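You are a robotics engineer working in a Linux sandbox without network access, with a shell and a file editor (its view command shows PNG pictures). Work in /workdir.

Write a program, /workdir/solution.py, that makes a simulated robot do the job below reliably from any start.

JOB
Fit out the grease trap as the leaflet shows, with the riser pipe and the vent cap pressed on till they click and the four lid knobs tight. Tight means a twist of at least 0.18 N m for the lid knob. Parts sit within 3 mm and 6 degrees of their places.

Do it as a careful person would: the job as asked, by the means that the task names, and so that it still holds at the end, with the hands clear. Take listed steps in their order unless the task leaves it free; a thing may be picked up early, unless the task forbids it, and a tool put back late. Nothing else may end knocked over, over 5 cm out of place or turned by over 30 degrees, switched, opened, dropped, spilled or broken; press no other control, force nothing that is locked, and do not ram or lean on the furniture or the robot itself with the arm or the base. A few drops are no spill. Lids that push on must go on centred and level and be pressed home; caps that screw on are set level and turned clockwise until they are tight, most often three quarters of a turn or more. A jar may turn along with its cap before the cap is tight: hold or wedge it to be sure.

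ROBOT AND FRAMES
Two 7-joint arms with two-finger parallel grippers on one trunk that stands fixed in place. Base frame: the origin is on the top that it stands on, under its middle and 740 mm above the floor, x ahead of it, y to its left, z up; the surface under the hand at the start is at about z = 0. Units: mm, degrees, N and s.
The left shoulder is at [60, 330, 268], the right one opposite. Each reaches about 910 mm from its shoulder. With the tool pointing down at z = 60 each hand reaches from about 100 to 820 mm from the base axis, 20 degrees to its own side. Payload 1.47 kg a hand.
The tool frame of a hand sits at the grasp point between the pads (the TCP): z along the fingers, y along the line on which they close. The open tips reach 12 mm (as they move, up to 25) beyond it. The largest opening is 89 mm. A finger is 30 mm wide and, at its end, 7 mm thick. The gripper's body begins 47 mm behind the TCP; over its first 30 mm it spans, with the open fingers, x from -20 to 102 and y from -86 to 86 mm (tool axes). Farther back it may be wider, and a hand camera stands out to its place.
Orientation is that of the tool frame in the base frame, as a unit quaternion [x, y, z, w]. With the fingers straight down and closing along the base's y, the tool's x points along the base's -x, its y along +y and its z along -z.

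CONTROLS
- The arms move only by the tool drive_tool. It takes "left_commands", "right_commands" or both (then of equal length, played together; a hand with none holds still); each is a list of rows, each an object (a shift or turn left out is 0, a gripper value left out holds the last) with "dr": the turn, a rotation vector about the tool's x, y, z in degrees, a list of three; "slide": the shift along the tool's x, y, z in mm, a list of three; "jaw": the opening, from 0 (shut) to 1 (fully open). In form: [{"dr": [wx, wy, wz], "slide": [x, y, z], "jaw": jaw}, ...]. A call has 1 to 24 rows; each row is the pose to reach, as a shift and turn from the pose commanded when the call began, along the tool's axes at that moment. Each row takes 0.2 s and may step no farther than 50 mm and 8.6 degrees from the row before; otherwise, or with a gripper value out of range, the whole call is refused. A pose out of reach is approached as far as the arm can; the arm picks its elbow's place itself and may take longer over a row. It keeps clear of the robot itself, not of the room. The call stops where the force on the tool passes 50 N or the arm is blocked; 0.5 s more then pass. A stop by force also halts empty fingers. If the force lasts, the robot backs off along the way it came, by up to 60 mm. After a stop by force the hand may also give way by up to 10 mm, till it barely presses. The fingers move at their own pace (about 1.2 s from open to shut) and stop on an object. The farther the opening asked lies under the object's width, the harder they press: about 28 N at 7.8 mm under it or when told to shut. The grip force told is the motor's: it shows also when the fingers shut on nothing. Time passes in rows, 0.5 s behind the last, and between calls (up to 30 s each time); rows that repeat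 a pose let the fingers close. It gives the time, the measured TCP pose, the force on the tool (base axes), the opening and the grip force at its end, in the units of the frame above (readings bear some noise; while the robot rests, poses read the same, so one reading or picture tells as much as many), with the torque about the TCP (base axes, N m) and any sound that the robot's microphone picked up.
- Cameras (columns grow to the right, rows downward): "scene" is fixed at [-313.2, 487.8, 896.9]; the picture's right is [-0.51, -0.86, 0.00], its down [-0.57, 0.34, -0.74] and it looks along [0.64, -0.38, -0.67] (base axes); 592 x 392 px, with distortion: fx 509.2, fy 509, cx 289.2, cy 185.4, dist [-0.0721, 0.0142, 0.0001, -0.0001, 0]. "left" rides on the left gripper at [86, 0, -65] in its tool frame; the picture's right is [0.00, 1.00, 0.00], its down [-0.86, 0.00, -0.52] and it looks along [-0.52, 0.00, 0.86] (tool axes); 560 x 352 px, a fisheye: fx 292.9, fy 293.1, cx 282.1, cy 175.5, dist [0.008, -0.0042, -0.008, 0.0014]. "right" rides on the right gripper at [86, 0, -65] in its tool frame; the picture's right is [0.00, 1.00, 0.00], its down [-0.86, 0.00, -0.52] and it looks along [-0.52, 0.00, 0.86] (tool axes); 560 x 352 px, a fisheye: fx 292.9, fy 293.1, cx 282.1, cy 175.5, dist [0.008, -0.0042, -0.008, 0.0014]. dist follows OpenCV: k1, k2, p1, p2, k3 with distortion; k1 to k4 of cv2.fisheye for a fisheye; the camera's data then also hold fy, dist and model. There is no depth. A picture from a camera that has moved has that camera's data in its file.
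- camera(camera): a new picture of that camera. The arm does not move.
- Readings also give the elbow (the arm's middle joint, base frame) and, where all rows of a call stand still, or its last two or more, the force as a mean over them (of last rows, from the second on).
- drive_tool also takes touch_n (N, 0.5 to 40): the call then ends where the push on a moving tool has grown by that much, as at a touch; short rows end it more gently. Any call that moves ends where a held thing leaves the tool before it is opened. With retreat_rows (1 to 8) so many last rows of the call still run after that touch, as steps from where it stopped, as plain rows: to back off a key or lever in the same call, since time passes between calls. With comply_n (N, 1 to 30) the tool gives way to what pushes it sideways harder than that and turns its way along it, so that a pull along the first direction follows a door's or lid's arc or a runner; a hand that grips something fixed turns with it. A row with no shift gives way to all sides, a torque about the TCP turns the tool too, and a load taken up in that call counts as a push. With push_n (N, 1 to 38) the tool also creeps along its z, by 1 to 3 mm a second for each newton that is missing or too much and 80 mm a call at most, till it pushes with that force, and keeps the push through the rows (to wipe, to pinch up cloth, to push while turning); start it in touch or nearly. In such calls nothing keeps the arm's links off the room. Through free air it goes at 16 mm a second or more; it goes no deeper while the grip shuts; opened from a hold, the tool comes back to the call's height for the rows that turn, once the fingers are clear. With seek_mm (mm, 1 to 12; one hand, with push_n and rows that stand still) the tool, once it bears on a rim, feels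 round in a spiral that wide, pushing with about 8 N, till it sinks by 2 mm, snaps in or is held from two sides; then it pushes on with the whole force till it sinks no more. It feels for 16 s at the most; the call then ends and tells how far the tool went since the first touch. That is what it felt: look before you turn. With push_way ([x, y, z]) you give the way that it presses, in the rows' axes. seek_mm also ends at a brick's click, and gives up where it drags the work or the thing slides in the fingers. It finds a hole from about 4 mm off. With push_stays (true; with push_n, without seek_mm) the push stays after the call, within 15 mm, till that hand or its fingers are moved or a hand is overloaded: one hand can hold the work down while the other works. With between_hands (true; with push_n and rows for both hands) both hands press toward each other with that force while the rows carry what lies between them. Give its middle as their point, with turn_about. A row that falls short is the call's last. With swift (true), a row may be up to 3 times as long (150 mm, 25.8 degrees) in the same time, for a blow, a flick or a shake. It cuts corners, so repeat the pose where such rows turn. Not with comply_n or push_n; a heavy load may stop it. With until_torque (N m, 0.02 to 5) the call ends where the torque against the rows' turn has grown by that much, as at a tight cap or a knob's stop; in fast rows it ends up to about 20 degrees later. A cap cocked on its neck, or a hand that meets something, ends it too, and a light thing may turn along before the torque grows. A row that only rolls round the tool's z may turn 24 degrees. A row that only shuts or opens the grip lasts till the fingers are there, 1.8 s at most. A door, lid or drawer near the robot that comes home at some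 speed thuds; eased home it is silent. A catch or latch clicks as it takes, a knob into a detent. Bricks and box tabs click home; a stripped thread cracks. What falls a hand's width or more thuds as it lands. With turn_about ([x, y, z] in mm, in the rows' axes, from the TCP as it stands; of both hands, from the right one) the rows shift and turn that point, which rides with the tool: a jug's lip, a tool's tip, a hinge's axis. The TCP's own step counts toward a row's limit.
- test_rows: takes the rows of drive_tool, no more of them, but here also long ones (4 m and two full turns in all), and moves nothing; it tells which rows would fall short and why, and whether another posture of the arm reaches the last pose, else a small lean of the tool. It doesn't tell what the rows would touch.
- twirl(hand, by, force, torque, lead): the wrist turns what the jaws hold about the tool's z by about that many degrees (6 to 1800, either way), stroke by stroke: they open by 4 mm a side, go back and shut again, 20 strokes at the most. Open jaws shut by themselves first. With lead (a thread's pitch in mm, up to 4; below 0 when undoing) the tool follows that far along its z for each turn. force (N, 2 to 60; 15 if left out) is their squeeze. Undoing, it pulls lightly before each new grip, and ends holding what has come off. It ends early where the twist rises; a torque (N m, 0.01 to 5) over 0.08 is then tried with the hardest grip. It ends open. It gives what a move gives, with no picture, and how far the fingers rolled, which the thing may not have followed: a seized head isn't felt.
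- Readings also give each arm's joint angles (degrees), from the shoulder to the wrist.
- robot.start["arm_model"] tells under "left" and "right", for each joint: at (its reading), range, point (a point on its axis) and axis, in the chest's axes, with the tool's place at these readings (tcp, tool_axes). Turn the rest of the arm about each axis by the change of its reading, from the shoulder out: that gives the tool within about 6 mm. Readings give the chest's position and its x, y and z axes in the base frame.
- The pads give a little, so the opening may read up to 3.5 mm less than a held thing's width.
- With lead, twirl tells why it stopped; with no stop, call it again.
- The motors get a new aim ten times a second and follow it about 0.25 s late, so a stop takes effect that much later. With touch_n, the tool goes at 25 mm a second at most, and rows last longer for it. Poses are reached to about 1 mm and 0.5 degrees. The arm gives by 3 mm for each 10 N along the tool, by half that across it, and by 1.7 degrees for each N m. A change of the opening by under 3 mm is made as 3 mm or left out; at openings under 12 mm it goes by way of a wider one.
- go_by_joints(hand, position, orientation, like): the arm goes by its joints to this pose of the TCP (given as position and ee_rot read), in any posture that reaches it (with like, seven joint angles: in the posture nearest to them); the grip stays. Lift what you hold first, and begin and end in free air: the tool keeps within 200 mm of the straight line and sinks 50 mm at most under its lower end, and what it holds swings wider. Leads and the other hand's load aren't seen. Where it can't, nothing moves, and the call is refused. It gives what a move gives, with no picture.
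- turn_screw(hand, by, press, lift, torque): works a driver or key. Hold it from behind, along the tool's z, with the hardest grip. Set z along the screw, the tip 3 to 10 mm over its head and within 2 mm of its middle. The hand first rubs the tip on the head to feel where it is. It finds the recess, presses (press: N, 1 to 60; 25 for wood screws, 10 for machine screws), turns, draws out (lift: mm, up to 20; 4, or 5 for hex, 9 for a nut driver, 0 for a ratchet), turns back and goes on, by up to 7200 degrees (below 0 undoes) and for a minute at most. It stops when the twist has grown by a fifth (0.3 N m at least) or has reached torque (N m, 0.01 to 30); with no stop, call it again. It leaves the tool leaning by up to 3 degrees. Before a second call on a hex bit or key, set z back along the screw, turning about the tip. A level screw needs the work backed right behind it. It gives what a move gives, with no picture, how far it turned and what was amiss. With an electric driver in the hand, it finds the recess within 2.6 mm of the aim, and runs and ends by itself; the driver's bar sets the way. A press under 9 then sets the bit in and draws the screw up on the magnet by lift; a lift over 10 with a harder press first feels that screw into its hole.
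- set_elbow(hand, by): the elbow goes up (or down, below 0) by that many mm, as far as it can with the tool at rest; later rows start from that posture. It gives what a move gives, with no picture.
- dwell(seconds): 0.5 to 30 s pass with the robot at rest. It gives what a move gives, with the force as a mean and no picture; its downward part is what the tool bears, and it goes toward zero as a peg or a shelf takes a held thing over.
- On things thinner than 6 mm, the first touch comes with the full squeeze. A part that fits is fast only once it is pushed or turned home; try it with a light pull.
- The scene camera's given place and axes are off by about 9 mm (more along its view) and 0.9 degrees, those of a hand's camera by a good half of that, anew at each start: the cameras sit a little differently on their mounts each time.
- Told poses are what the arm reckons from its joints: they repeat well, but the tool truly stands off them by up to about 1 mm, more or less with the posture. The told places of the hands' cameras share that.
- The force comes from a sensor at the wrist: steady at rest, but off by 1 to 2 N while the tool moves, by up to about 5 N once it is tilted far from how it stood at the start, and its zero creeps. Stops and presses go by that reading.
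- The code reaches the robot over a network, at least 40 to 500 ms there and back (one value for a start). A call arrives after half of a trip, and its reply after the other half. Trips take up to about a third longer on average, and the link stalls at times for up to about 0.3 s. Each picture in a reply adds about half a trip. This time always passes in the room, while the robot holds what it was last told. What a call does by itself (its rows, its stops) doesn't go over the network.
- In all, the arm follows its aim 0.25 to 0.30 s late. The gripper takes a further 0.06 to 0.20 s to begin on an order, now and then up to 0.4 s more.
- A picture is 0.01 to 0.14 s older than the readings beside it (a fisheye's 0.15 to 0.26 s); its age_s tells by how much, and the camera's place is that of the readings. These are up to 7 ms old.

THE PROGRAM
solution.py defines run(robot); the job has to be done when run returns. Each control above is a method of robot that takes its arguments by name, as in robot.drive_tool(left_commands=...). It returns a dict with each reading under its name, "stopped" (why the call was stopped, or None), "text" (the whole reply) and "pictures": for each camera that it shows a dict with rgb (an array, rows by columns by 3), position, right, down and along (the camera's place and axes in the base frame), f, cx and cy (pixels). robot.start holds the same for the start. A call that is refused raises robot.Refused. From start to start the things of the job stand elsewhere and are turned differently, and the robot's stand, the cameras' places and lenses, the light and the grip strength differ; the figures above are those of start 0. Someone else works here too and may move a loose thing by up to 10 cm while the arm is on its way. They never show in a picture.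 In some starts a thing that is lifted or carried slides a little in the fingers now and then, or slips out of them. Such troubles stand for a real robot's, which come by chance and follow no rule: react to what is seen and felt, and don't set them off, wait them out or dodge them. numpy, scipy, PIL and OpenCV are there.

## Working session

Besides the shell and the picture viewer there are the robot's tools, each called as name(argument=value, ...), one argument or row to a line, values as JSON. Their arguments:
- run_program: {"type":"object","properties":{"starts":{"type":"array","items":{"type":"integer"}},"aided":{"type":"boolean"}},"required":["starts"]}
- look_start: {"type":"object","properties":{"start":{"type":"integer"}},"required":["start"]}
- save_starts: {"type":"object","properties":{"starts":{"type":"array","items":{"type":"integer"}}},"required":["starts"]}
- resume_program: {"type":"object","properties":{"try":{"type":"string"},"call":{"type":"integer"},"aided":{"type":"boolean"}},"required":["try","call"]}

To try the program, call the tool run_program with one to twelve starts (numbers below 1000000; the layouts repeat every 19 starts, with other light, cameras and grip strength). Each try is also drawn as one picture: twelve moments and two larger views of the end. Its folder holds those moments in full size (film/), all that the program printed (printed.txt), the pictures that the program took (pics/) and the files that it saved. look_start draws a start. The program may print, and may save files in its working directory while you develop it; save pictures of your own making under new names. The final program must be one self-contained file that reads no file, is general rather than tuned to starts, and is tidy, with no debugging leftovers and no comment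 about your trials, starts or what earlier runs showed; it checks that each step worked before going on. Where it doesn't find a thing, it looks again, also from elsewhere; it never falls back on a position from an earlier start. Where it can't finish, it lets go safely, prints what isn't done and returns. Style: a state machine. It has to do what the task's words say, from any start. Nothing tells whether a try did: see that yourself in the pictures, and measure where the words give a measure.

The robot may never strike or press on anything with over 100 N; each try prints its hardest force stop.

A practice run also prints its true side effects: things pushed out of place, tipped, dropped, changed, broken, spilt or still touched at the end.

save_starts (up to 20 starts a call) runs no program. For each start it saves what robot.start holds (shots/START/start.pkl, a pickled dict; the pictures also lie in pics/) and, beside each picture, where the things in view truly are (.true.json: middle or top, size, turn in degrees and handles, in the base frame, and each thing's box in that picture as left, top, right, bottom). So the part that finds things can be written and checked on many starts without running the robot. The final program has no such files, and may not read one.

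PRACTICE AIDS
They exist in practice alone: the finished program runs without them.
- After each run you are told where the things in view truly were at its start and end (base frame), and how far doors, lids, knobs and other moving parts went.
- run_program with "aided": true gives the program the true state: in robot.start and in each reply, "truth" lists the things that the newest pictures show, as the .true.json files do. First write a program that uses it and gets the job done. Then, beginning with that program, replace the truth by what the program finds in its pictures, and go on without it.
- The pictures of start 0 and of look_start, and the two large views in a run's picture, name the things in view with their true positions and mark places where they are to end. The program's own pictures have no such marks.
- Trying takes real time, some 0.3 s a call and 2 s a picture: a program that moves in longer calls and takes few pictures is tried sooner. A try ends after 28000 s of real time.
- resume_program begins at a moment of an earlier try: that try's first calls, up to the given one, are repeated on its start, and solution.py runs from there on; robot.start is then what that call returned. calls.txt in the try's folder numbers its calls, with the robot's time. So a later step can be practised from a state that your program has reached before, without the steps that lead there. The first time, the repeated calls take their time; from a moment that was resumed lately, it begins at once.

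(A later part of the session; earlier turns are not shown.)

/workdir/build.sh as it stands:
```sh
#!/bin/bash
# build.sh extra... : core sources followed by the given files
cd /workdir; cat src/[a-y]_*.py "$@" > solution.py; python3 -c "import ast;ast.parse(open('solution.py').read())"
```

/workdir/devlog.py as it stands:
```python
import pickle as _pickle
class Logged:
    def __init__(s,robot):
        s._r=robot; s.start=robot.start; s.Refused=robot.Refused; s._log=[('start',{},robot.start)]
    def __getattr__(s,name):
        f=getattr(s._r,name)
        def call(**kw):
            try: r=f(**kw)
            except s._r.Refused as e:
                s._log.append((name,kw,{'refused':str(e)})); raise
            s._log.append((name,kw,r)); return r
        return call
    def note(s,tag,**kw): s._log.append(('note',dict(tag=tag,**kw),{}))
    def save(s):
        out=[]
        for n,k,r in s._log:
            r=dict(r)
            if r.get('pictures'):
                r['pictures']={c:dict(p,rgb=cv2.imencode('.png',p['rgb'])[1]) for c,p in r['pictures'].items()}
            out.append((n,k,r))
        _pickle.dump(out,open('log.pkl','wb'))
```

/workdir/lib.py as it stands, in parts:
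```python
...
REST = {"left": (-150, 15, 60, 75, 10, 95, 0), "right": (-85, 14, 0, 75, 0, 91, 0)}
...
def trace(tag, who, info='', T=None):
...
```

```bash
cat /tmp/bash_jobs.1000/a6e56520e3cb/stdout
```

```text
START 0 0 []
START 0 1 []
START 2 0 []
   riser  l lean90 cost 19.4(3.5,5.4) op71 ->spot [ 102. -144.] t89 14.0s
   riser  r lean45 cost 15.7(8.5,2.2) op56 ->spot [580.  96.] t0 15.2s
   knob  r lean15 cost 13.0(3.6,6.1) op46 7.5s
START 2 1 []
   riser  l lean90 cost 22.6(3.3,6.8) op71 ->spot [ 102. -144.] t89 14.9s
   riser  r lean45 cost 15.7(8.5,2.2) op56 ->spot [580.  96.] t0 15.1s
START 4 0 []
   riser  r lean90 cost 15.7(3.7,2.6) op56 ->spot [554. 108.] t89 11.2s
   riser  l lean-60 cost 15.1(7.0,1.6) op56 ->spot [580. 108.] t0 8.9s
   knob  r lean15 cost 11.4(3.6,4.6) op46 9.1s
START 4 1 []
   riser  r lean-90 cost 16.8(3.6,1.7) op58 ->spot [554. 108.] t89 8.2s
   riser  l lean-60 cost 15.1(7.0,1.6) op56 ->spot [580. 108.] t0 8.9s
START 6 0 []
   riser  l lean45 cost 12.5(4.6,2.9) op56 ->spot [172. 564.] t0 8.0s
START 6 1 []
   riser  l lean90 cost 24.3(8.9,2.9) op71 ->spot [ 98. 492.] t89 6.6s
   riser  l lean-75 cost 21.1(6.4,5.2) op56 ->spot [136. 564.] t0 9.5s
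START 8 0 []
   riser  l lean90 cost 17.7(3.4,1.8) op71 ->spot [ 124. -158.] t89 15.6s
   riser  r lean-75 cost 20.7(4.7,6.0) op56 ->spot [  76. -504.] t0 13.3s
   riser  r lean15 cost 10.3(5.5,1.8) op56 1.2s
START 8 1 []
   riser  r lean45 cost 11.5(3.2,3.4) op56 ->spot [  52. -156.] t0 9.1s
START 10 0 []
   riser  r lean90 cost 15.1(3.4,2.2) op56 ->spot [ 14. 156.] t89 22.8s
   knob  r lean90 cost 19.9(6.0,2.2) op39 ->spot [ 52. 146.] t89 4.4s
   knob  r lean90 cost 18.6(6.0,3.5) op46 2.1s
START 10 1 []
START 12 0 []
   riser  r lean-75 cost 19.5(5.0,4.5) op56 ->spot [ 28. 156.] t0 11.4s
START 12 1 []
   riser  r lean90 cost 12.4(1.8,1.1) op56 ->spot [ 74. 156.] t89 16.7s
START 14 0 []
   riser  r lean90 cost 14.2(3.5,1.2) op56 ->spot [138. 144.] t89 29.1s
   riser  l lean45 cost 15.2(8.1,2.1) op56 ->spot [ 124. -132.] t0 12.3s
   riser  l lean0 cost 2.8(1.0,1.8) op56 0.4s
   knob  l lean15 cost 11.8(6.1,2.0) op46 7.9s
START 14 1 []
   riser  l lean-60 cost 13.4(5.4,1.5) op56 ->spot [604. 408.] t0 13.1s
START 16 0 []
   riser  r lean90 cost 13.6(1.5,1.6) op71 ->spot [206. 324.] t89 21.7s
   riser  l lean-60 cost 11.6(2.2,2.9) op56 ->spot [520. 324.] t0 7.9s
START 16 1 []
   riser  r lean90 cost 13.5(1.4,1.6) op71 ->spot [206. 324.] t89 12.7s
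   riser  l lean-60 cost 11.6(2.2,2.9) op56 ->spot [520. 324.] t0 8.5s
START 1 0 []
START 1 1 []
   riser  l lean45 cost 11.1(4.0,2.2) op56 ->spot [148. 492.] t0 6.0s
START 3 0 []
START 3 1 []
   riser  l lean90 cost 14.1(2.1,1.4) op71 ->spot [590. 204.] t89 21.7s
   riser  l lean-75 cost 15.3(1.6,4.2) op56 ->spot [616. 276.] t0 5.3s
START 5 0 []
   riser  r lean-75 cost 21.9(7.1,4.8) op46 ->spot [520. 324.] t0 9.5s
START 5 1 []
   riser  r lean60 cost 11.6(3.3,1.8) op56 ->spot [  2. 156.] t89 24.6s
START 7 0 []
START 7 1 []
   riser  l lean105 cost 16.5(2.0,1.5) op58 ->spot [602. 108.] t89 9.6s
   riser  l lean-75 cost 18.0(4.3,4.2) op56 ->spot [628. 252.] t0 11.9s
START 9 0 []
   riser  l lean45 cost 15.0(7.8,2.2) op56 ->spot [628. 132.] t0 10.6s
START 9 1 []
START 11 0 []
   riser  l lean105 cost 20.1(2.7,4.4) op58 ->spot [ 124. -158.] t89 11.6s
   riser  r lean-75 cost 20.7(4.7,6.0) op56 ->spot [  28. -504.] t0 15.6s
   riser  r lean15 cost 10.9(5.4,2.5) op56 1.3s
START 11 1 []
   riser  l lean-60 cost 12.3(2.0,3.8) op56 ->spot [148. -60.] t0 12.8s
START 13 0 []
   knob vant l 1 0.2s l lean38 cost 20.0(7.6,6.6) op46 6.7s
   cap  l lean-15 cost 11.0(4.6,4.4) op49 3.2s
START 13 1 []
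   riser  l lean75 cost 12.0(1.5,2.5) op56 ->spot [590. 552.] t89 16.3s
   riser  l lean-75 cost 16.7(2.9,4.3) op56 ->spot [628. 480.] t0 7.5s
START 15 0 []
   riser  l lean90 cost 18.3(4.0,1.8) op71 ->spot [ 124. -158.] t89 11.5s
   riser  r lean-75 cost 20.7(4.7,6.0) op56 ->spot [  64. -504.] t0 12.6s
   riser  r lean15 cost 10.3(5.5,1.8) op56 1.1s
START 15 1 []
   riser  l lean90 cost 17.6(4.0,1.1) op71 ->spot [ 124. -158.] t89 12.2s
   riser  r lean-75 cost 20.7(4.7,6.0) op56 ->spot [  64. -504.] t0 12.8s
   riser  r lean15 cost 10.3(5.5,1.8) op56 1.2s
START 17 0 []
   riser  l lean-60 cost 14.9(7.0,1.5) op56 ->spot [604. 228.] t0 6.1s
START 17 1 []
START 18 0 []
START 18 1 []
   riser  r lean90 cost 12.9(1.7,1.6) op56 ->spot [ 50. 144.] t89 27.3s
```

```bash
cd /workdir && echo "dict()" > cfg.txt && ./build.sh devlog.py devrun.py
```

```text
(no output)
```

run_program(
  starts=[19,28,23,32],
  aided=true,
)

```text
start 19: the program ran to its end; ended at 1347 s after 520 calls; force stops 0; side effects: none; picture: runs/019_start19/film.png
truly, at the start (base frame, mm): grease trap tank middle [335.0, -60.0, 67.0], turned -90.0 degrees; inlet baffle middle [396.0, 345.0, 59.0], turned -78.0 degrees; outlet baffle middle [407.0, 296.0, 57.0], turned -78.0 degrees; strainer basket middle [430.0, 209.0, 59.0], turned -78.0 degrees; trap lid middle [319.0, -395.0, 38.0], turned -131.0 degrees; riser pipe middle [317.0, 165.0, 34.0], turned -78.0 degrees; lid knob middle [512.0, 418.0, 10.0], turned 38.0 degrees; lid knob middle [236.0, 443.0, 10.0], turned -21.0 degrees; lid knob middle [199.0, 313.0, 18.0], turned -61.0 degrees; lid knob middle [467.0, 81.0, 10.0], turned 60.0 degrees; vent cap middle [305.0, 222.0, 18.0], turned 53.0 degrees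; leaflet middle [603.0, -60.0, 133.0], turned -90.0 degrees; trap parts board middle [355.0, 250.0, 17.0], turned -78.0 degrees
truly, at the end (base frame, mm): grease trap tank middle [335.0, -60.0, 67.0], turned -90.0 degrees; trap lid middle [335.0, -61.0, 138.0], turned -90.0 degrees; lid knob middle [420.0, 40.0, 131.0], turned 21.0 degrees; lid knob middle [250.0, 40.0, 131.0], turned -70.0 degrees; lid knob middle [420.0, -160.0, 131.0], turned 171.0 degrees; lid knob middle [250.0, -160.0, 131.0], turned 102.0 degrees; vent cap middle [335.0, -151.0, 134.0], turned 20.0 degrees; orange work t-shirt middle [312.0, -668.0, 44.0], its own corners (two of the hem, then the upper outer ends) [[320.0, -762.0, 3.0], [294.0, -658.0, 2.0], [441.0, -749.0, 12.0], [253.0, -737.0, 1.0]], the middle of its top edge [344.0, -558.0, 5.0], 12% lying open
truly, parts that move: tile snapper lever turns from 0 (shut) to 55 (open) degrees: -0 at the start, -0 to -0 on the way, -0 at the end; green trial tile slides from 0 (shut) to 4 (open) mm: 0 at the start, 0 to 0 on the way, 0 at the end
The grease trap is fitted out.

start 28: the program ran to its end; ended at 1027 s after 441 calls; force stops 0; side effects: none; picture: runs/019_start28/film.png
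truly, at the start (base frame, mm): grease trap tank middle [335.0, -160.0, 67.0], turned -90.0 degrees; inlet baffle middle [397.0, 245.0, 59.0], turned -78.0 degrees; outlet baffle middle [407.0, 196.0, 57.0], turned -78.0 degrees; strainer basket middle [430.0, 109.0, 59.0], turned -78.0 degrees; trap lid middle [305.0, -492.0, 38.0], turned 14.0 degrees; riser pipe middle [278.0, 347.0, 19.0], turned 121.0 degrees; lid knob middle [347.0, 66.0, 18.0], turned 55.0 degrees; lid knob middle [154.0, 237.0, 10.0], turned 99.0 degrees; lid knob middle [562.0, 232.0, 10.0], turned -53.0 degrees; lid knob middle [178.0, 30.0, 10.0], turned -1.0 degrees; vent cap middle [297.0, 147.0, 18.0], turned -78.0 degrees; trap parts board middle [355.0, 150.0, 17.0], turned -78.0 degrees; leaflet middle [606.0, -183.0, 133.0], turned -90.0 degrees
truly, at the end (base frame, mm): grease trap tank middle [334.0, -160.0, 67.0], turned -90.0 degrees; trap lid middle [334.0, -160.0, 138.0], turned -90.0 degrees; lid knob middle [347.0, 66.0, 18.0], turned 55.0 degrees; lid knob middle [249.0, -60.0, 131.0], turned 152.0 degrees; lid knob middle [250.0, -260.0, 135.0], turned -81.0 degrees; lid knob middle [419.0, -60.0, 131.0], turned 29.0 degrees; vent cap middle [297.0, 147.0, 18.0], turned -78.0 degrees; trap lid board middle [305.0, -492.0, 9.0], turned -76.0 degrees; leaflet middle [606.0, -183.0, 133.0], turned -90.0 degrees; orange work t-shirt middle [312.0, -768.0, 44.0], its own corners (two of the hem, then the upper outer ends) [[320.0, -862.0, 3.0], [294.0, -758.0, 2.0], [441.0, -849.0, 12.0], [253.0, -837.0, 1.0]], the middle of its top edge [344.0, -658.0, 5.0], 12% lying open
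truly, parts that move: tile snapper lever turns from 0 (shut) to 55 (open) degrees: -0 at the start, -0 to -0 on the way, -0 at the end
Setback in INSERT: the left hand was stopped on its way up: the pose is out of reach
Setback in RECOVER: the left hand was stopped on its way up: the pose is out of reach
Setback in RECOVER: the left hand was stopped on its way up: the pose is out of reach
Setback in RECOVER: the left hand was stopped on its way up: the pose is out of reach
Setback in RECOVER: the left hand was stopped on its way up: the pose is out of reach
Setback in RECOVER: the left hand was stopped on its way up: the pose is out of reach
Setback in RECOVER: the left hand was stopped on its way up: the pose is out of reach
Setback in RECOVER: the left hand was stopped on its way up: the pose is out of reach
Setback in RECOVER: the left hand was stopped on its way up: the pose is out of reach
the left hand was stopped on its way up: the pose is out of reach
Not done: knob, knob, cap

start 23: the program ran to its end; ended at 1632 s after 619 calls; force stops 0; side effects: none; picture: runs/019_start23/film.png
truly, at the start (base frame, mm): grease trap tank middle [285.0, -210.0, 67.0], turned -90.0 degrees; inlet baffle middle [347.0, 195.0, 59.0], turned -78.0 degrees; outlet baffle middle [357.0, 146.0, 57.0], turned -78.0 degrees; strainer basket middle [380.0, 59.0, 59.0], turned -78.0 degrees; trap lid middle [275.0, -533.0, 38.0], turned -132.0 degrees; riser pipe middle [418.0, -74.0, 19.0], turned -4.0 degrees; lid knob middle [210.0, -37.0, 18.0], turned -16.0 degrees; lid knob middle [75.0, 228.0, 10.0], turned 94.0 degrees; lid knob middle [233.0, 279.0, 10.0], turned -134.0 degrees; lid knob middle [36.0, -116.0, 10.0], turned -44.0 degrees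; vent cap middle [242.0, 93.0, 18.0], turned -84.0 degrees; leaflet middle [560.0, -213.0, 133.0], turned -90.0 degrees; trap parts board middle [305.0, 100.0, 17.0], turned -78.0 degrees; trap lid board middle [304.0, -512.0, 9.0], turned -82.0 degrees
truly, at the end (base frame, mm): grease trap tank middle [285.0, -210.0, 67.0], turned -90.0 degrees; trap lid middle [286.0, -211.0, 138.0], turned -90.0 degrees; lid knob middle [-68.0, -144.0, 10.0], turned 16.0 degrees; lid knob middle [199.0, -110.0, 131.0], turned -31.0 degrees; lid knob middle [370.0, -310.0, 131.0], turned 140.0 degrees; lid knob middle [369.0, -110.0, 131.0], turned 97.0 degrees; vent cap middle [242.0, 93.0, 18.0], turned -84.0 degrees; orange work t-shirt middle [262.0, -818.0, 44.0], its own corners (two of the hem, then the upper outer ends) [[270.0, -912.0, 3.0], [244.0, -808.0, 2.0], [391.0, -899.0, 12.0], [202.0, -887.0, 1.0]], the middle of its top edge [294.0, -708.0, 5.0], 12% lying open
truly, parts that move: tile snapper lever turns from 0 (shut) to 55 (open) degrees: -0 at the start, -0 to -0 on the way, -0 at the end; snapper scoring carriage slides from 0 (shut) to 270 (open) mm: 0 at the start, 0 to 0 on the way, 0 at the end
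Setback in SET_DOWN: the riser slipped out of the fingers
Setback in INSERT: there is no clear way for the left hand
Setback in INSERT: there is no clear way for the left hand
Setback in INSERT: there is no clear way for the left hand
Setback in INSERT: there is no clear way for the left hand
Setback in INSERT: there is no clear way for the left hand
Setback in INSERT: there is no clear way for the left hand
Setback in PICK: the left hand was stopped on its way down: the pose is out of reach
Setback in INSERT: there is no clear way for the left hand
Setback in INSERT: there is no clear way for the left hand
Not done: knob, cap

start 32: the program ran to its end; ended at 1465 s after 544 calls; force stops 0; side effects: none; picture: runs/019_start32/film.png
truly, at the start (base frame, mm): grease trap tank middle [295.0, 131.0, 67.0], turned 175.0 degrees; inlet baffle middle [397.0, 545.0, 59.0], turned -78.0 degrees; outlet baffle middle [407.0, 496.0, 57.0], turned -78.0 degrees; strainer basket middle [410.0, 367.0, 59.0], turned 108.0 degrees; trap lid middle [320.0, -157.0, 38.0], turned 14.0 degrees; riser pipe middle [340.0, 655.0, 19.0], turned 132.0 degrees; lid knob middle [79.0, 542.0, 10.0], turned 55.0 degrees; lid knob middle [73.0, 246.0, 10.0], turned 23.0 degrees; lid knob middle [279.0, 508.0, 18.0], turned -23.0 degrees; lid knob middle [309.0, 336.0, 18.0], turned -103.0 degrees; vent cap middle [303.0, 389.0, 18.0], turned -85.0 degrees; leaflet middle [603.0, 140.0, 133.0], turned -90.0 degrees; trap parts board middle [356.0, 450.0, 17.0], turned -78.0 degrees; trap lid board middle [320.0, -157.0, 9.0], turned -76.0 degrees
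truly, at the end (base frame, mm): grease trap tank middle [295.0, 131.0, 67.0], turned 175.0 degrees; trap lid middle [294.0, 130.0, 138.0], turned 175.0 degrees; lid knob middle [387.0, 37.0, 131.0], turned -121.0 degrees; lid knob middle [403.0, 206.0, 131.0], turned -39.0 degrees; lid knob middle [187.0, 56.0, 131.0], turned 143.0 degrees; lid knob middle [204.0, 225.0, 131.0], turned -10.0 degrees; vent cap middle [205.0, 138.0, 134.0], turned -90.0 degrees
truly, parts that move: green trial tile slides from 0 (shut) to 4 (open) mm: 0 at the start, 0 to 0 on the way, 0 at the end; cream trial tile slides from 0 (shut) to 4 (open) mm: 0 at the start, 0 to 0 on the way, 0 at the end; tile snapper lever turns from 0 (shut) to 55 (open) degrees: -0 at the start, -0 to -0 on the way, -0 at the end
The grease trap is fitted out.
```

```bash
cd /workdir && cut -c1-210 runs/019_start19/trace.txt | grep -v "stock\|inspect\| way " | head -150
```

```text
[0 t0 cpu0] SURVEY 
[53 t85 cpu35] CHOOSE 
[53 t85 cpu35] LOCATE riser
[59 t125 cpu37] PLAN riser
   plan right lean 0 w 37 cost 3.8 (2.2 1.6) op 56 48 seat [ 335. -150.   60.] tilt 0
[59 t125 cpu37] PICK riser
   64 refit riser (0.47, 1.0, 0.5) at [317.7 164.7  34. ] t0.0 err [ 0.7 -0.3  0. ] true t0
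   67 gripped right 37.1 
[69 t145 cpu37] INSERT riser
   72 load riser [(0.72, [-0.2, 0.6, -0.5, -0.0, -0.0, 0.0]), (0.72, [-0.1, 0.6, -0.5, -0.0, -0.1, 0.0])] at [ 334.8 -149.9  211.7] t0.2 err [-0.2  1.1  0.7] true t0
   72 refit tank (0.75, 0.99, 0.6) at [334.9 -59.5  67. ] t0.0 err [-0.1  0.5  0. ] true t0 dyaw -0.0
   76 load riser [(0.52, [0.3, 0.1, -0.2, -0.0, 0.0, 0.0]), (0.54, [1.5, 0.0, -0.7, -0.0, 0.7, 0.0])] at [ 335.1 -150.1  106.8] t0.2 err [0.1 0.9 0.8] true t0
   76 refit tank (0.65, 0.76, 0.7) at [334.6 -59.3  67. ] t0.0 err [-0.4  0.7  0. ] true t0 dyaw 0.1
   78 inserted right ((2.1), array([-0.2, -0.1,  0.7])) 
   79 pushed right 1.9 
[83 t165 cpu38] PRESS riser
   88 refit tank (0.66, 0.91, 0.3) at [334.4 -59.5  67. ] t0.0 err [-0.6  0.5  0. ] true t0 dyaw 0.1
   88 refit riser (0.75, 1.0, 1.3) at [ 334.7 -148.2   80. ] t0.0 err [-0.3  1.8 -1. ] true t0
   88 refit riser (0.75, 1.0, 4.1) at [ 334.7 -148.3   80.1] t0.0 err [-0.3  1.7 -0.9] true t0
   88 refit riser (0.53, 1.0, 4.9) at [ 334.7 -147.1   83.7] t0.0 err [-0.3  2.9  2.7] true t0
   88 refit riser (0.54, 1.0, 8.4) at [ 334.7 -147.1   84. ] t0.0 err [-0.3  2.9  3. ] true t0
   90 press touch right 1.9 
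   91 press right (14, (1.6), 0, array([-3.1, -1.9, 12.9]), 25.6) 
   92 press right (24, (-2.4), 1, array([-4.5, -5.5, 19.4]), 35.6) 
[95 t182 cpu38] VERIFY riser
   101 refit tank (0.61, 1.0, 1.3) at [335.1 -60.3  67. ] t0.0 err [ 0.1 -0.3  0. ] true t0 dyaw 0.1
   101 refit riser (0.62, 1.0, 0.7) at [ 335.  -150.3   80.5] t0.6 err [ 0.  -0.3  0.5] true t0
   101 verify riser (array([ 0.05, -0.24,  0.47]), array([-0.52, -0.34,  0.95]), 0.0) 
[101 t189 cpu38] CHOOSE riser
[101 t189 cpu38] LOCATE inlet baffle
[107 t201 cpu40] PLAN inlet baffle
   plan left lean 0 w 12 cost 3.2 (1.8 1.0) op 31 23 seat [335. -15.  13.] tilt 0
[107 t201 cpu40] PICK inlet baffle
   116 refit inlet baffle (0.69, 0.64, 1.4) at [396.9 344.5  59. ] t0.0 err [ 0.9 -0.5  0. ] true t0 dyaw 0.0
   119 gripped left 11.5 
[121 t231 cpu40] INSERT inlet baffle
   124 load inlet baffle [(0.68, [-0.7, 0.4, 5.0, -0.0, 0.0, 0.1]), (0.69, [-0.7, 0.4, 4.8, 0.4, -0.2, 0.2])] at [335.9 -15.  230.9] t0.3 err [ 0.9  0.  -1.1] true t0 dyaw 0.2
   124 refit tank (0.64, 1.0, 0.6) at [335.1 -59.9  67. ] t0.0 err [0.1 0.1 0. ] true t0 dyaw 0.0
   128 load inlet baffle [(0.59, [0.0, -0.1, 0.0, 0.0, -0.0, 0.1]), (0.59, [0.0, -0.0, -0.0, 0.3, -0.0, 0.1])] at [334.7 -15.2 181.2] t0.3 err [ 0.7 -0.2 -0.8] true t0 dyaw 0.1
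   128 refit tank (0.65, 1.0, 0.3) at [335.  -59.9  67. ] t0.0 err [-0.   0.1  0. ] true t0 dyaw -0.0
   130 inserted left ((-1.0), array([-0.5,  0.6,  1.1])) 
[133 t251 cpu40] VERIFY inlet baffle
   139 refit tank (0.58, 1.0, 0.7) at [334.6 -60.3  67. ] t0.0 err [-0.4 -0.3  0. ] true t0 dyaw -0.1
   139 refit inlet baffle (0.64, 0.15, 1.6) at [335.4 -15.3  61.9] t0.4 err [ 0.4 -0.3 -0.1] true t0 dyaw 0.4
[139 t260 cpu41] CHOOSE inlet baffle
[139 t260 cpu41] LOCATE outlet baffle
[145 t272 cpu42] PLAN outlet baffle
   plan left lean 0 w 12 cost 10.9 (1.5 7.9) op 31 19 seat [ 335. -110.   13.] tilt 0
[145 t272 cpu43] PICK outlet baffle
   150 refit outlet baffle (0.64, 0.64, 0.7) at [407.3 295.6  57. ] t0.0 err [ 0.3 -0.4  0. ] true t0 dyaw -0.0
   153 gripped left 11.9 
[155 t293 cpu43] INSERT outlet baffle
   158 load outlet baffle [(0.55, [-0.1, 0.3, 0.6, 0.0, 0.0, 0.1]), (0.66, [-0.9, 0.1, 1.1, 0.7, -1.1, 0.1])] at [ 335.6 -110.3  233.1] t1.4 err [ 0.6 -0.3 -0.9] true t0 dyaw 0.0
   158 refit tank (0.77, 1.0, 1.1) at [335.  -59.7  67. ] t0.0 err [0.  0.3 0. ] true t0 dyaw -0.0
   162 load outlet baffle [(0.53, [-0.1, -0.1, 0.1, -0.0, -0.0, 0.1]), (0.6, [0.9, 0.1, -0.4, -0.3, 1.3, 0.1])] at [ 335.3 -109.7  179.1] t0.1 err [ 1.3  0.3 -0.9] true t1 dyaw -0.2
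   162 refit tank (0.75, 1.0, 0.4) at [335.2 -59.9  67. ] t0.0 err [0.2 0.1 0. ] true t0 dyaw -0.1
   164 inserted left ((-1.0), array([0.5, 0.4, 0.9])) 
[167 t313 cpu44] VERIFY outlet baffle
   173 refit tank (0.63, 1.0, 0.4) at [335.2 -59.7  67. ] t0.0 err [0.2 0.3 0. ] true t0 dyaw -0.1
   173 refit outlet baffle (0.6, 0.2, 0.4) at [ 334.8 -109.7   60.4] t0.2 err [-0.2 -0.7  0.4] true t0 dyaw -0.2
[173 t322 cpu44] CHOOSE outlet baffle
[173 t322 cpu44] LOCATE basket
[179 t334 cpu47] PLAN basket
   plan left lean 0 w 12 cost 3.0 (1.4 1.7) op 31 23 seat [335.  26.  13.] tilt 0
[179 t334 cpu47] PICK basket
   184 refit basket (0.66, 0.99, 1.0) at [430.8 209.8  58.5] t0.0 err [ 0.8  0.8 -0.5] true t0 dyaw 0.0
   187 gripped left 11.5 
[189 t358 cpu47] INSERT basket
   192 load basket [(0.62, [-0.5, 0.7, 0.1, -0.0, 0.0, -0.2]), (0.66, [-0.1, 0.5, -0.3, 0.5, -0.7, 0.0])] at [336.   27.3 235.3] t0.1 err [ 1.   0.3 -0.7] true t0 dyaw -0.2
   192 refit tank (0.56, 1.0, 1.2) at [334.8 -59.4  67. ] t0.0 err [-0.2  0.6  0. ] true t0 dyaw 0.1
   196 load basket [(0.64, [0.1, -0.0, 5.5, -0.0, 0.0, 0.1]), (0.67, [0.3, -0.1, 5.1, 0.3, -0.5, 0.2])] at [334.8  26.7 175.1] t0.1 err [0.8 0.7 0.1] true t0 dyaw -0.3
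   196 refit tank (0.61, 1.0, 0.3) at [334.9 -59.2  67. ] t0.0 err [-0.1  0.8  0. ] true t0 dyaw 0.1
   198 inserted left ((-0.5), array([0.2, 0.2, 0.8])) 
[201 t376 cpu47] VERIFY basket
   207 refit tank (0.66, 0.76, 1.0) at [334.9 -60.   67. ] t0.0 err [-0.1 -0.   0. ] true t0 dyaw -0.0
   207 refit basket (0.65, 0.83, 1.5) at [333.8  25.9  61.6] t0.4 err [-0.2 -0.1 -0.4] true t0 dyaw 0.1
   207 verify basket (array([ 0.07, -1.19, -0.17]), array([-0.1 , -0.35,  0.13]), 0.0) 
[207 t383 cpu48] CHOOSE basket
[207 t383 cpu48] LOCATE lid
[221 t414 cpu53] PLAN lid
   plan right lean 0 w 11 cost 4.8 (3.9 0.9) op 30 22 seat [335. -60. 119.] tilt 0
[221 t414 cpu53] PICK lid
   226 refit lid (0.77, 1.0, 0.7) at [ 319.2 -394.8   37.9] t0.3 err [ 0.2  0.2 -0.1] true t0 dyaw -0.6
   229 gripped right 11.5 
[231 t434 cpu53] INSERT lid
   234 load lid [(0.46, [-0.7, 0.5, -0.1, -0.0, 0.0, 0.1]), (0.48, [-0.7, 0.5, -0.2, -0.1, -0.0, 0.1])] at [334.8 -59.5 204.6] t0.3 err [-0.2  1.5  0.6] true t0 dyaw -0.3
   238 load lid [(0.49, [-0.0, -0.0, 0.0, 0.0, 0.0, 0.0]), (0.5, [-0.0, -0.1, -0.0, -0.1, -0.1, 0.0])] at [334.8 -60.5 165.5] t0.3 err [-0.2  0.5  0.5] true t0 dyaw -0.3
   240 inserted right ((0.4), array([ 0.8,  1.2, -2.7])) 
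[243 t448 cpu54] VERIFY lid
   249 refit lid (0.66, 1.0, 1.6) at [335.5 -60.4 138.4] t0.2 err [0.5 0.6 0.4] true t0 dyaw -0.3
   249 verify lid (array([0.08, 0.61, 0.94]), array([ 0.05, -0.19, -0.21]), 4.0) 
[249 t456 cpu54] CHOOSE lid
[249 t456 cpu54] LOCATE knob
[255 t463 cpu55] PLAN knob
   plan right lean 0 w 27 cost 5.1 (1.3 3.9) op 46 38 seat [ 420. -160.  125.] tilt 0
[255 t463 cpu58] PICK knob
   260 refit knob (0.55, 0.84, 1.1) at [197.6 314.4  18. ] t0.0 err [-1.4  1.4  0. ] true t0
   263 gripped right 28.1 
[265 t486 cpu58] INSERT knob
   268 load knob [(0.63, [0.1, 0.7, -0.4, 0.0, 0.0, 0.0]), (0.7, [0.7, 0.7, -0.4, 0.0, 2.0, -0.0])] at [ 419.4 -160.2  195.6] t0.1 err [1.4 0.8 0.6] true t0
   268 refit closed tank (0.69, 1.0, 1.2) at [336.  -60.3  67. ] t0.0 err [ 1.  -0.3  0. ] true t0 dyaw -0.1
   272 load knob [(0.63, [-0.1, 0.0, 0.1, 0.0, 0.0, 0.0]), (0.67, [1.0, -0.0, -0.4, 0.0, 2.1, 0.0])] at [ 421.3 -160.8  156. ] t0.1 err [ 1.3  1.2 -0. ] true t0
   272 refit closed tank (0.59, 1.0, 0.7) at [336.2 -60.1  67. ] t0.0 err [ 1.2 -0.1  0. ] true t0 dyaw -0.3
   274 inserted right ((11.3), array([ 1.3,  2.4, -0.8])) 
   276 load knob [(0.63, [0.2, 0.0, -0.2, -0.0, -0.0, -0.0]), (0.65, [1.3, -0.0, -0.6, -0.0, 2.3, -0.0])] at [ 420.9 -159.8  142.5] t0.3 err [0.9 1.2 0.5] true t0
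   276 refit closed tank (0.56, 1.0, 0.4) at [336.2 -60.4  67. ] t0.0 err [ 1.2 -0.4  0. ] true t0 dyaw -0.3
   279 inserted right ((12.3), array([ 0.3,  0.8, -0.4])) 
   280 sought right ((4.2), array([0.9, 0.9, 0.5])) 
[283 t511 cpu59] SCREW knob
   288 refit closed tank (0.67, 1.0, 0.7) at [335.8 -60.5  67. ] t0.0 err [ 0.8 -0.5  0. ] true t0 dyaw -0.2
   288 refit knob (0.64, 0.84, 5.2) at [ 419.8 -159.6  136. ] t0.0 err [-0.2  0.4  1. ] true t0
   288 refit knob (0.64, 0.84, 1.9) at [ 419.6 -159.8  136.4] t0.0 err [-0.4  0.2  1.4] true t0
   291 twirl right ('', (0.7), (147.1)) 
   292 twirl right ('the twist at the wrist rose to the torque asked for', (-2.5), (8.7)) 
   294 proof right ('stopped in row 3 (right hand): the torque grew by the amount asked; th', array([0.06, 0.04, 0.03]), 25.9, array([0. , 0. , 0.5])) 
[297 t649 cpu59] VERIFY knob
   303 refit closed tank (0.53, 1.0, 0.5) at [335.6 -60.7  67. ] t0.0 err [ 0.6 -0.7  0. ] true t0 dyaw -0.3
   303 refit knob (0.59, 0.86, 2.1) at [ 419.6 -159.6  131.9] t1.6 err [-0.4  0.4  0.9] true t0
   303 verify knob (array([-1.54, -0.54,  0.88]), array([-1.32,  0.84, -0.36]), 0.0) 
[303 t661 cpu60] CHOOSE knob
[303 t661 cpu60] LOCATE knob
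[311 t676 cpu60] PLAN knob
   plan right lean 30 w 27 cost 10.1 (2.4 4.2) op 46 38 seat [251.  40. 125.] tilt 0
[311 t676 cpu68] PICK knob
   319 refit knob (0.52, 0.98, 2.4) at [235.  444.3  10. ] t0.0 err [-1.   1.3  0. ] true t0
   322 gripped right 27.7 
[324 t713 cpu68] INSERT knob
   327 load knob [(0.61, [0.7, 0.4, -2.2, -0.0, 0.0, -0.0]), (0.63, [0.5, 0.5, -2.1, -0.0, -0.7, -0.0])] at [250.2  38.1 196.2] t0.1 err [-0.8  1.1  1.2] true t0
   327 refit closed tank (0.57, 1.0, 2.6) at [334.2 -59.1  67. ] t0.0 err [-0.8  0.9  0. ] true t0 dyaw -0.4
   331 load knob [(0.58, [0.4, 0.1, -0.6, 0.0, 0.0, 0.0]), (0.6, [0.4, 0.1, -0.4, -0.0, -0.5, 0.0])] at [249.2  40.9 155.5] t0.2 err [-0.8 -0.1  0.5] true t0
   331 refit closed tank (0.44, 1.0, 2.9) at [335.  -57.9  67. ] t0.0 err [0.  2.1 0. ] true t0 dyaw 0.1
   333 inserted right ((13.0), array([ 0.1, -0.2,  0.1])) 
   335 load knob [(0.54, [-0.4, 0.2, 0.2, -0.0, -0.0, -0.0]), (0.6, [-0.9, 0.3, 0.8, -0.0, 0.9, -0.0])] at [250.1  42.4 144.3] t0.1 err [-0.9  0.4  1.3] true t2
   335 refit closed tank (0.42, 0.99, 1.3) at [335. -57.  67.] t0.0 err [-0.  3.  0.] true t0 dyaw -0.1
   338 inserted right ((13.3), array([ 0. , -0.8, -0.2])) 
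   339 sought right ((4.8), array([0.6, 0.3, 1. ])) 
[342 t734 cpu69] SCREW knob
   347 refit closed tank (0.63, 1.0, 3.5) at [334.4 -60.2  67. ] t0.0 err [-0.6 -0.2  0. ] true t0 dyaw -0.3
   347 refit knob (0.57, 0.88, 5.2) at [249.4  40.1 136.2] t0.0 err [-0.6  0.1  1.2] true t0
   347 refit knob (0.57, 0.88, 1.7) at [249.5  39.8 136.6] t0.0 err [-0.5 -0.2  1.6] true t0
   350 twirl right ('', (-0.7), (150.6)) 
   351 twirl right ('the twist at the wrist rose to the torque asked for', (-2.2), (10.6)) 
   353 proof right ('stopped in row 6 (right hand): the torque grew by the amount asked; th', array([-0.06, -0.15,  0.03]), 25.9, array([-0.1,  0.1,  7.6])) 
[356 t870 cpu69] VERIFY knob
   362 refit closed tank (0.5, 0.97, 2.3) at [334.8 -59.6  67. ] t0.0 err [-0.2  0.4  0. ] true t0 dyaw 0.3
   362 refit knob (0.59, 0.88, 1.6) at [249.6  41.  132. ] t2.9 err [-0.4  1.   1. ] true t0
   362 verify knob (array([-0.93,  0.31,  1.  ]), array([-2.92, -0.06, -0.16]), 0.0) 
[362 t882 cpu69] CHOOSE knob
[362 t882 cpu69] LOCATE knob
[368 t890 cpu71] PLAN knob
```

View /workdir/runs/019_start19/film.png

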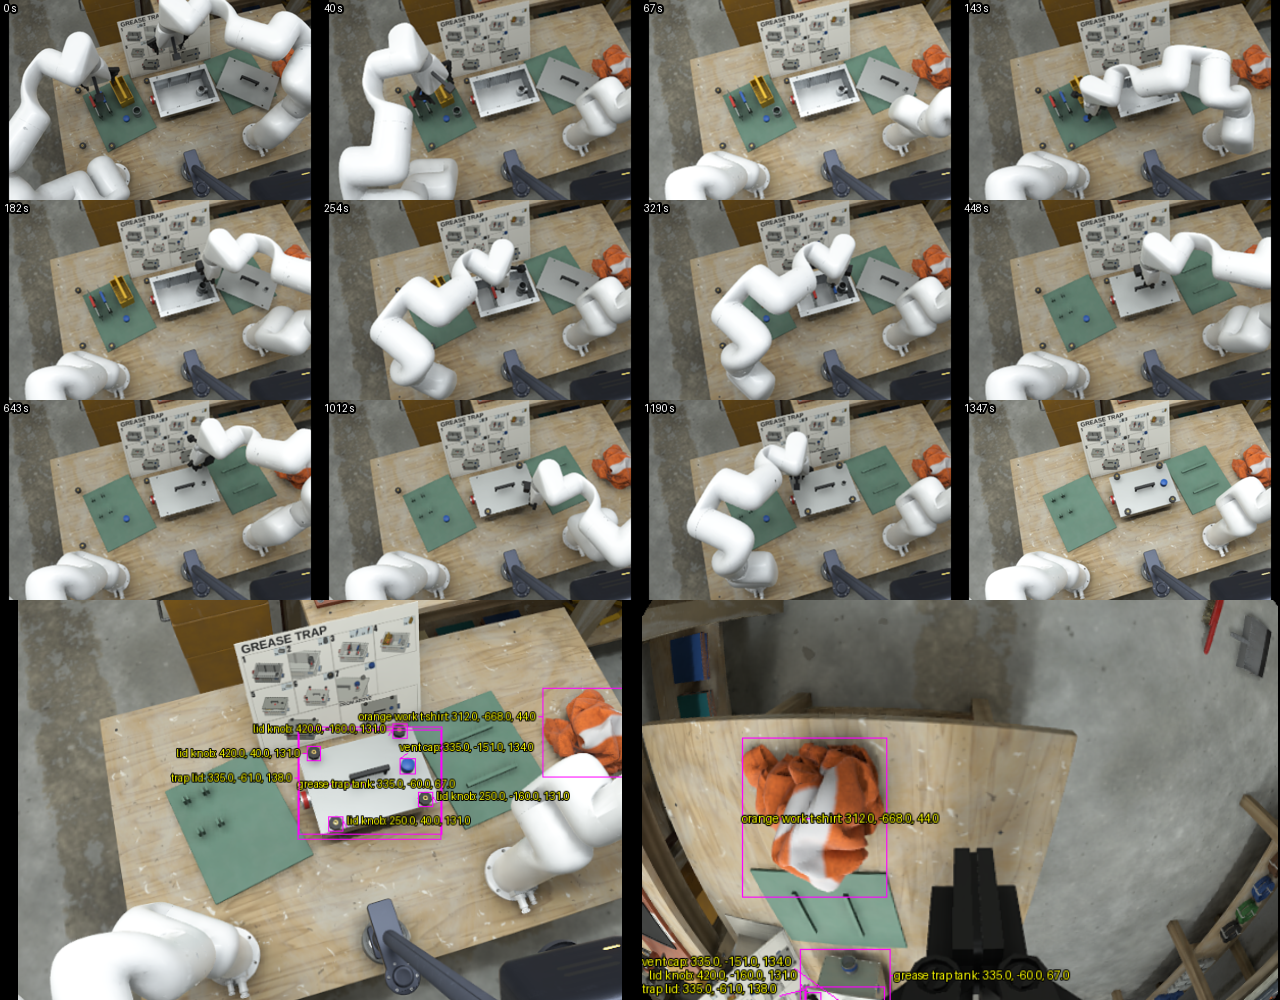

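```bash
cd /workdir && cat > tr.sh <<'E'
# tr.sh dir from to [extra filter]
awk -v a=$2 -v b=$3 '{n=$1; gsub(/\[/,"",n); if (n+0>0) c=n+0; if (c>=a && c<=b) print}' /workdir/runs/$1/trace.txt | sed 's/array//g; s/ true t/ T/; s/  */ /g' | cut -c1-${W:-190} | grep -v "${4:-zzzz}"
E
bash tr.sh 019_start19 480 999; echo; bash tr.sh 019_start28 53 100 "refit"; bash tr.sh 019_start28 395 425; grep -h "twirl\|proof" runs/019_start*/trace.txt | sed 's/array//g; s/the twist at the wrist rose to the//; s/the torque grew by the amount asked//' | cut -c1-150
```

```text
 482 refit cap (0.75, 0.98, 1.6) at [305. 223.2 17.3] t0.0 err [-0. 1.2 -0.7] T0
 485 gripped right 29.5 
[487 t1300 cpu86] INSERT cap
 490 load cap [(0.78, [-2.0, 0.7, -1.7, -0.0, -0.0, 0.0]), (0.8, [-2.4, 0.7, -1.3, -0.0, -0.6, 0.0])] at [ 337.7 -149.6 195.9] t0.3 err [ 1.7 1.4 -1.1] T0
 490 refit closed tank (0.68, 1.0, 1.0) at [335.5 -60.5 67. ] t0.0 err [ 0.5 -0.5 0. ] T0 dyaw -0.1
 494 load cap [(0.67, [0.7, -0.0, -0.4, -0.0, 0.0, 0.0]), (0.69, [0.6, 0.0, -0.2, 0.0, -0.8, 0.0])] at [ 334.4 -150.4 156.9] t0.3 err [ 1.4 1.6 -1.1] T0
 494 refit closed tank (0.65, 0.99, 0.4) at [335.3 -60.3 67. ] t0.0 err [ 0.3 -0.3 0. ] T0 dyaw -0.1
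 496 inserted right ((2.5), ([ 0.8, -0.1, 0.9])) 
[499 t1313 cpu86] PRESS cap
 504 refit closed tank (0.57, 1.0, 0.2) at [335.2 -60.5 67. ] t0.0 err [ 0.2 -0.5 0. ] T0 dyaw -0.1
 504 refit cap (0.78, 1.0, 2.0) at [ 335.7 -148.6 131.4] t0.0 err [ 0.7 2.4 -3.6] T0
 504 refit cap (0.78, 1.0, 4.2) at [ 335.7 -148.7 131.6] t0.0 err [ 0.7 2.3 -3.4] T0
 506 press touch right 4.2 
 507 press right (14, (4.0), 0, ([-2.3, -1.8, 12.2]), 0.0) 
 508 press right (24, (3.7), 0, ([-7.2, -5.2, 23.3]), 0.0) 
 509 press right (32, (2.8), 1, ([-10.8, -10. , 31.3]), 0.0) 
[512 t1336 cpu86] VERIFY cap
 518 refit closed tank (0.57, 1.0, 0.6) at [335.4 -60.9 67. ] t0.0 err [ 0.4 -0.9 0. ] T0 dyaw -0.2
 518 refit cap (0.66, 1.0, 1.8) at [ 335. -151. 133.] t0.6 err [ 0. -0. -1.] T0
 518 verify cap (([ 0.15, -0.15, 1.78]), ([0.49, 0.35, 0.71]), 0.0) 
[518 t1342 cpu87] CHOOSE cap
[518 t1342 cpu87] FINISH cap
The grease trap is fitted out.

 53 stock tank (0.44, 0.54) at [ 334.4 -160.5 67. ] t0.0 err [-0.6 -0.5 -0. ] T0 dyaw -180.0
 53 way tank (-8.5, (8.5)) at [ 334.4 -160.5 67. ] t0.0 err [-0.6 -0.5 -0. ] T0 dyaw 0.0
 53 stock lid (0.55, 0.69) at [ 304.9 -491.5 37.5] t0.0 err [-0.1 0.5 -0.5] T0 dyaw 0.3
 53 way lid (12.0, (12.0)) at [ 304.9 -491.5 37.5] t0.0 err [-0.1 0.5 -0.5] T0 dyaw 0.3
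 53 stock leaflet (0.2, 0.41) at [ 607. -183.3 131.7] t0.0 err [ 1. -0.3 -1.3] T0 dyaw -89.8
 53 stock inlet baffle (0.39, 0.53) at [396.3 244.4 59. ] t0.0 err [-0.7 -0.6 -0. ] T0 dyaw 0.1
 53 stock outlet baffle (0.46, 0.58) at [405.8 195.9 57. ] t0.0 err [-1.2 -0.1 0. ] T0 dyaw 0.0
 53 stock basket (0.42, 0.65) at [429.8 109. 58.5] t0.0 err [-0.2 0. -0.5] T0 dyaw 0.0
 53 stock riser (0.44, 0.58) at [277.7 347.6 19.3] t90.0 err [-0.3 0.6 0.3] T92
 53 way riser (6.5, (6.5)) at [277.7 347.6 19.3] t90.0 err [-0.3 0.6 0.3] T92
 53 stock knob (0.46, 0.78) at [154.1 237.5 10. ] t0.0 err [0.1 0.5 0. ] T0
 53 stock knob (0.36, 0.7) at [176.9 29.5 10. ] t0.0 err [-1.1 -0.5 0. ] T0
 53 stock knob (0.31, 0.76) at [560.8 231.5 10. ] t0.0 err [-1.2 -0.5 0. ] T0
 53 stock knob (0.29, 0.57) at [345.9 65.6 18. ] t0.0 err [-1.1 -0.4 0. ] T0
 53 stock cap (0.65, 0.75) at [296.5 147.2 17.2] t0.0 err [-0.5 0.2 -0.8] T0
[53 t84 cpu36] CHOOSE 
[53 t84 cpu36] LOCATE riser
 59 inspect riser [(0.44, 0.52), (0.05, 0.11), (0.04, 0.11), (0.01, 0.04), (0.3, 0.52)] at [276.8 346. 17.9] t93.9 err [-1.2 -1. -1.1] T92
 59 way riser (3.0, (7.0)) at [276.8 346. 17.9] t93.9 err [-1.2 -1. -1.1] T92
[59 t124 cpu38] PLAN riser
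 plan left lean -60 w 37 cost 11.4 (3.2 1.6) op 56 48 spot [676. 348. 0.] tilt 0
[59 t124 cpu43] PICK riser
 68 way riser (1.8, (5.8)) at [276. 346. 17.9] t93.9 err [-2. -1. -1.1] T92
 71 gripped left 38.5 
[73 t162 cpu44] SET_DOWN riser
 76 load riser [(0.49, [1.4, 0.6, -3.4, -0.0, -0.0, -0.0]), (0.59, [3.6, 0.6, -1.3, -0.0, 8.4, 0.0])] at [676. 346.7 214.3] t8.2 err [-1. -1.3 2.3] T2
 78 set down left 2.9 
[81 t182 cpu44] LOCATE riser
 87 inspect riser [(0.4, 0.6), (0.1, 0.17), (0.32, 0.6)] at [677.3 351.2 26. ] t0.0 err [0.3 0.2 0. ] T0
 87 way riser (0.0, (4.0)) at [677.3 351.3 26.2] t0.2 err [0.3 0.3 0.2] T0
[87 t191 cpu45] PLAN riser
 plan left lean 0 w 37 cost 4.0 (1.8 2.1) op 56 48 seat [ 334. -250. 60.] tilt 0
[87 t191 cpu45] PICK riser
 92 way riser (2.0, (6.0)) at [677.7 351.7 26.2] t0.2 err [0.7 0.7 0.2] T0
 95 gripped left 37.2 
[97 t211 cpu46] INSERT riser
 400 inspect knob [(0.5, 0.71), (0.33, 0.71)] at [561.2 232.2 10. ] t0.0 err [-0.8 0.2 0. ] T0
[400 t964 cpu85] PLAN knob
 plan left lean 0 w 27 cost 5.8 (2.2 3.7) op 46 38 seat [ 249. -260. 125.] tilt 0
[400 t964 cpu91] PICK knob
 405 refit knob (0.68, 0.87, 1.4) at [562.6 232. 10. ] t0.0 err [ 0.6 -0. 0. ] T0
 408 gripped left 25.5 
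[410 t993 cpu91] INSERT knob
 413 load knob [(0.63, [-0.3, 0.7, 0.1, 0.0, -0.0, -0.0]), (0.69, [1.7, 0.7, -1.1, 0.0, 2.4, -0.0])] at [ 250.3 -259.2 194.8] t0.3 err [ 1.3 -1.2 -0.2] T0
 413 refit closed tank (0.69, 1.0, 1.4) at [ 334.2 -159.8 67. ] t0.0 err [-0.8 0.2 0. ] T0 dyaw 0.5
 417 load knob [(0.65, [-0.3, 0.0, 0.3, -0.0, -0.0, 0.0]), (0.71, [2.2, -0.0, -1.4, 0.0, 2.7, 0.0])] at [ 250.5 -260.5 156.1] t0.3 err [ 1.5 -0.5 -0.9] T0
 417 refit closed tank (0.58, 0.99, 1.9) at [ 333.6 -159.6 67. ] t0.0 err [-1.4 0.4 0. ] T0 dyaw 1.0
 419 inserted left ((3.4), ([ 0.7, -0.9, 0.4])) 
Setback in INSERT: the left hand was stopped on its way up: the pose is out of reach
[423 t1012 cpu91] RECOVER knob
Setback in RECOVER: the left hand was stopped on its way up: the pose is out of reach
[425 t1014 cpu91] RECOVER knob
Setback in RECOVER: the left hand was stopped on its way up: the pose is out of reach
   291 twirl right ('', (0.7), (147.1)) 
   292 twirl right (' torque asked for', (-2.5), (8.7)) 
   294 proof right ('stopped in row 3 (right hand): ; th', ([0.06, 0.04, 0.03]), 25.9, ([0. , 0. , 0.5])) 
   350 twirl right ('', (-0.7), (150.6)) 
   351 twirl right (' torque asked for', (-2.2), (10.6)) 
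   353 proof right ('stopped in row 6 (right hand): ; th', ([-0.06, -0.15,  0.03]), 25.9, ([-0.1,  0.1,  7.6])) 
   404 twirl right ('', (-0.9), (126.9)) 
   405 twirl right (' torque asked for', (-2.0), (36.2)) 
   407 proof right ('stopped in row 3 (right hand): ; th', ([-0.29, -0.11, -0.19]), 25.9, ([-0.1,  0. ,  1.7])) 
   455 twirl left ('', (2.3), (-154.7)) 
   456 twirl left (' torque asked for', (0.6), (-3.9)) 
   458 proof left ('stopped in row 2 (left hand): ; the', ([-0.28,  0.15, -0.28]), 25.9, ([-0.2,  0.1,  0.8])) 
   352 twirl left ('', (1.2), (-144.8)) 
   353 twirl left (' torque asked for', (-0.5), (-109.8)) 
   355 proof left ('stopped in row 2 (left hand): ; the', ([-0.27,  0.05, -0.09]), 28.0, ([-0.2, -0. ,  0.6])) 
   411 twirl right ('', (1.4), (124.7)) 
   412 twirl right (' torque asked for', (0.9), (124.3)) 
   414 proof right ('stopped in row 3 (right hand): ; th', ([ 0.17, -0.1 ,  0.  ]), 26.0, ([0. , 0. , 0.7])) 
   466 twirl right ('', (2.0), (175.3)) 
   467 twirl right (' torque asked for', (1.2), (133.8)) 
   469 proof right ('stopped in row 3 (right hand): ; th', ([ 0.18, -0.04, -0.06]), 26.0, ([ 0.1, -0.1,  1.2])) 
   324 twirl right ('', (1.6), (142.8)) 
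   325 twirl right (' torque asked for', (0.2), (130.3)) 
   327 proof right ('stopped in row 3 (right hand): ; th', ([ 0.  ,  0.29, -0.36]), 26.0, ([ 0.1, -0.1,  1. ])) 
   382 twirl left ('', (1.2), (-142.9)) 
   383 twirl left (' torque asked for', (-0.1), (-113.7)) 
   385 proof left ('stopped in row 3 (left hand): ; the', ([-0.44, -0.01, -0.22]), 26.0, ([0.1, 0. , 1. ])) 
   313 twirl left ('', (-0.3), (-153.7)) 
   314 twirl left (' torque asked for', (-0.7), (-10.1)) 
   316 proof left ('stopped in row 3 (left hand): ; the', ([ 0.32, -0.14, -0.23]), 26.0, ([-0. ,  0. ,  1.6])) 
   372 twirl right ('', (-0.5), (142.8)) 
   373 twirl right (' torque asked for', (-2.2), (31.7)) 
   375 proof right ('stopped in row 3 (right hand): ; th', ([ 0.04,  0.02, -0.17]), 26.0, ([0. , 0. , 0.6])) 
   426 twirl right ('', (0.2), (150.1)) 
   427 twirl right (' torque asked for', (-0.8), (24.3)) 
   429 proof right ('stopped in row 3 (right hand): ; th', ([-0.34, -0.09, -0.24]), 26.0, ([-0.3, -0. ,  0.7])) 
   480 twirl left ('', (-0.3), (-154.4)) 
   481 twirl left (' torque asked for', (-2.7), (-41.1)) 
   483 proof left ('stopped in row 2 (left hand): ; the', ([ 0.13,  0.01, -0.15]), 27.2, ([0.1, 0.1, 0.3])) 
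```

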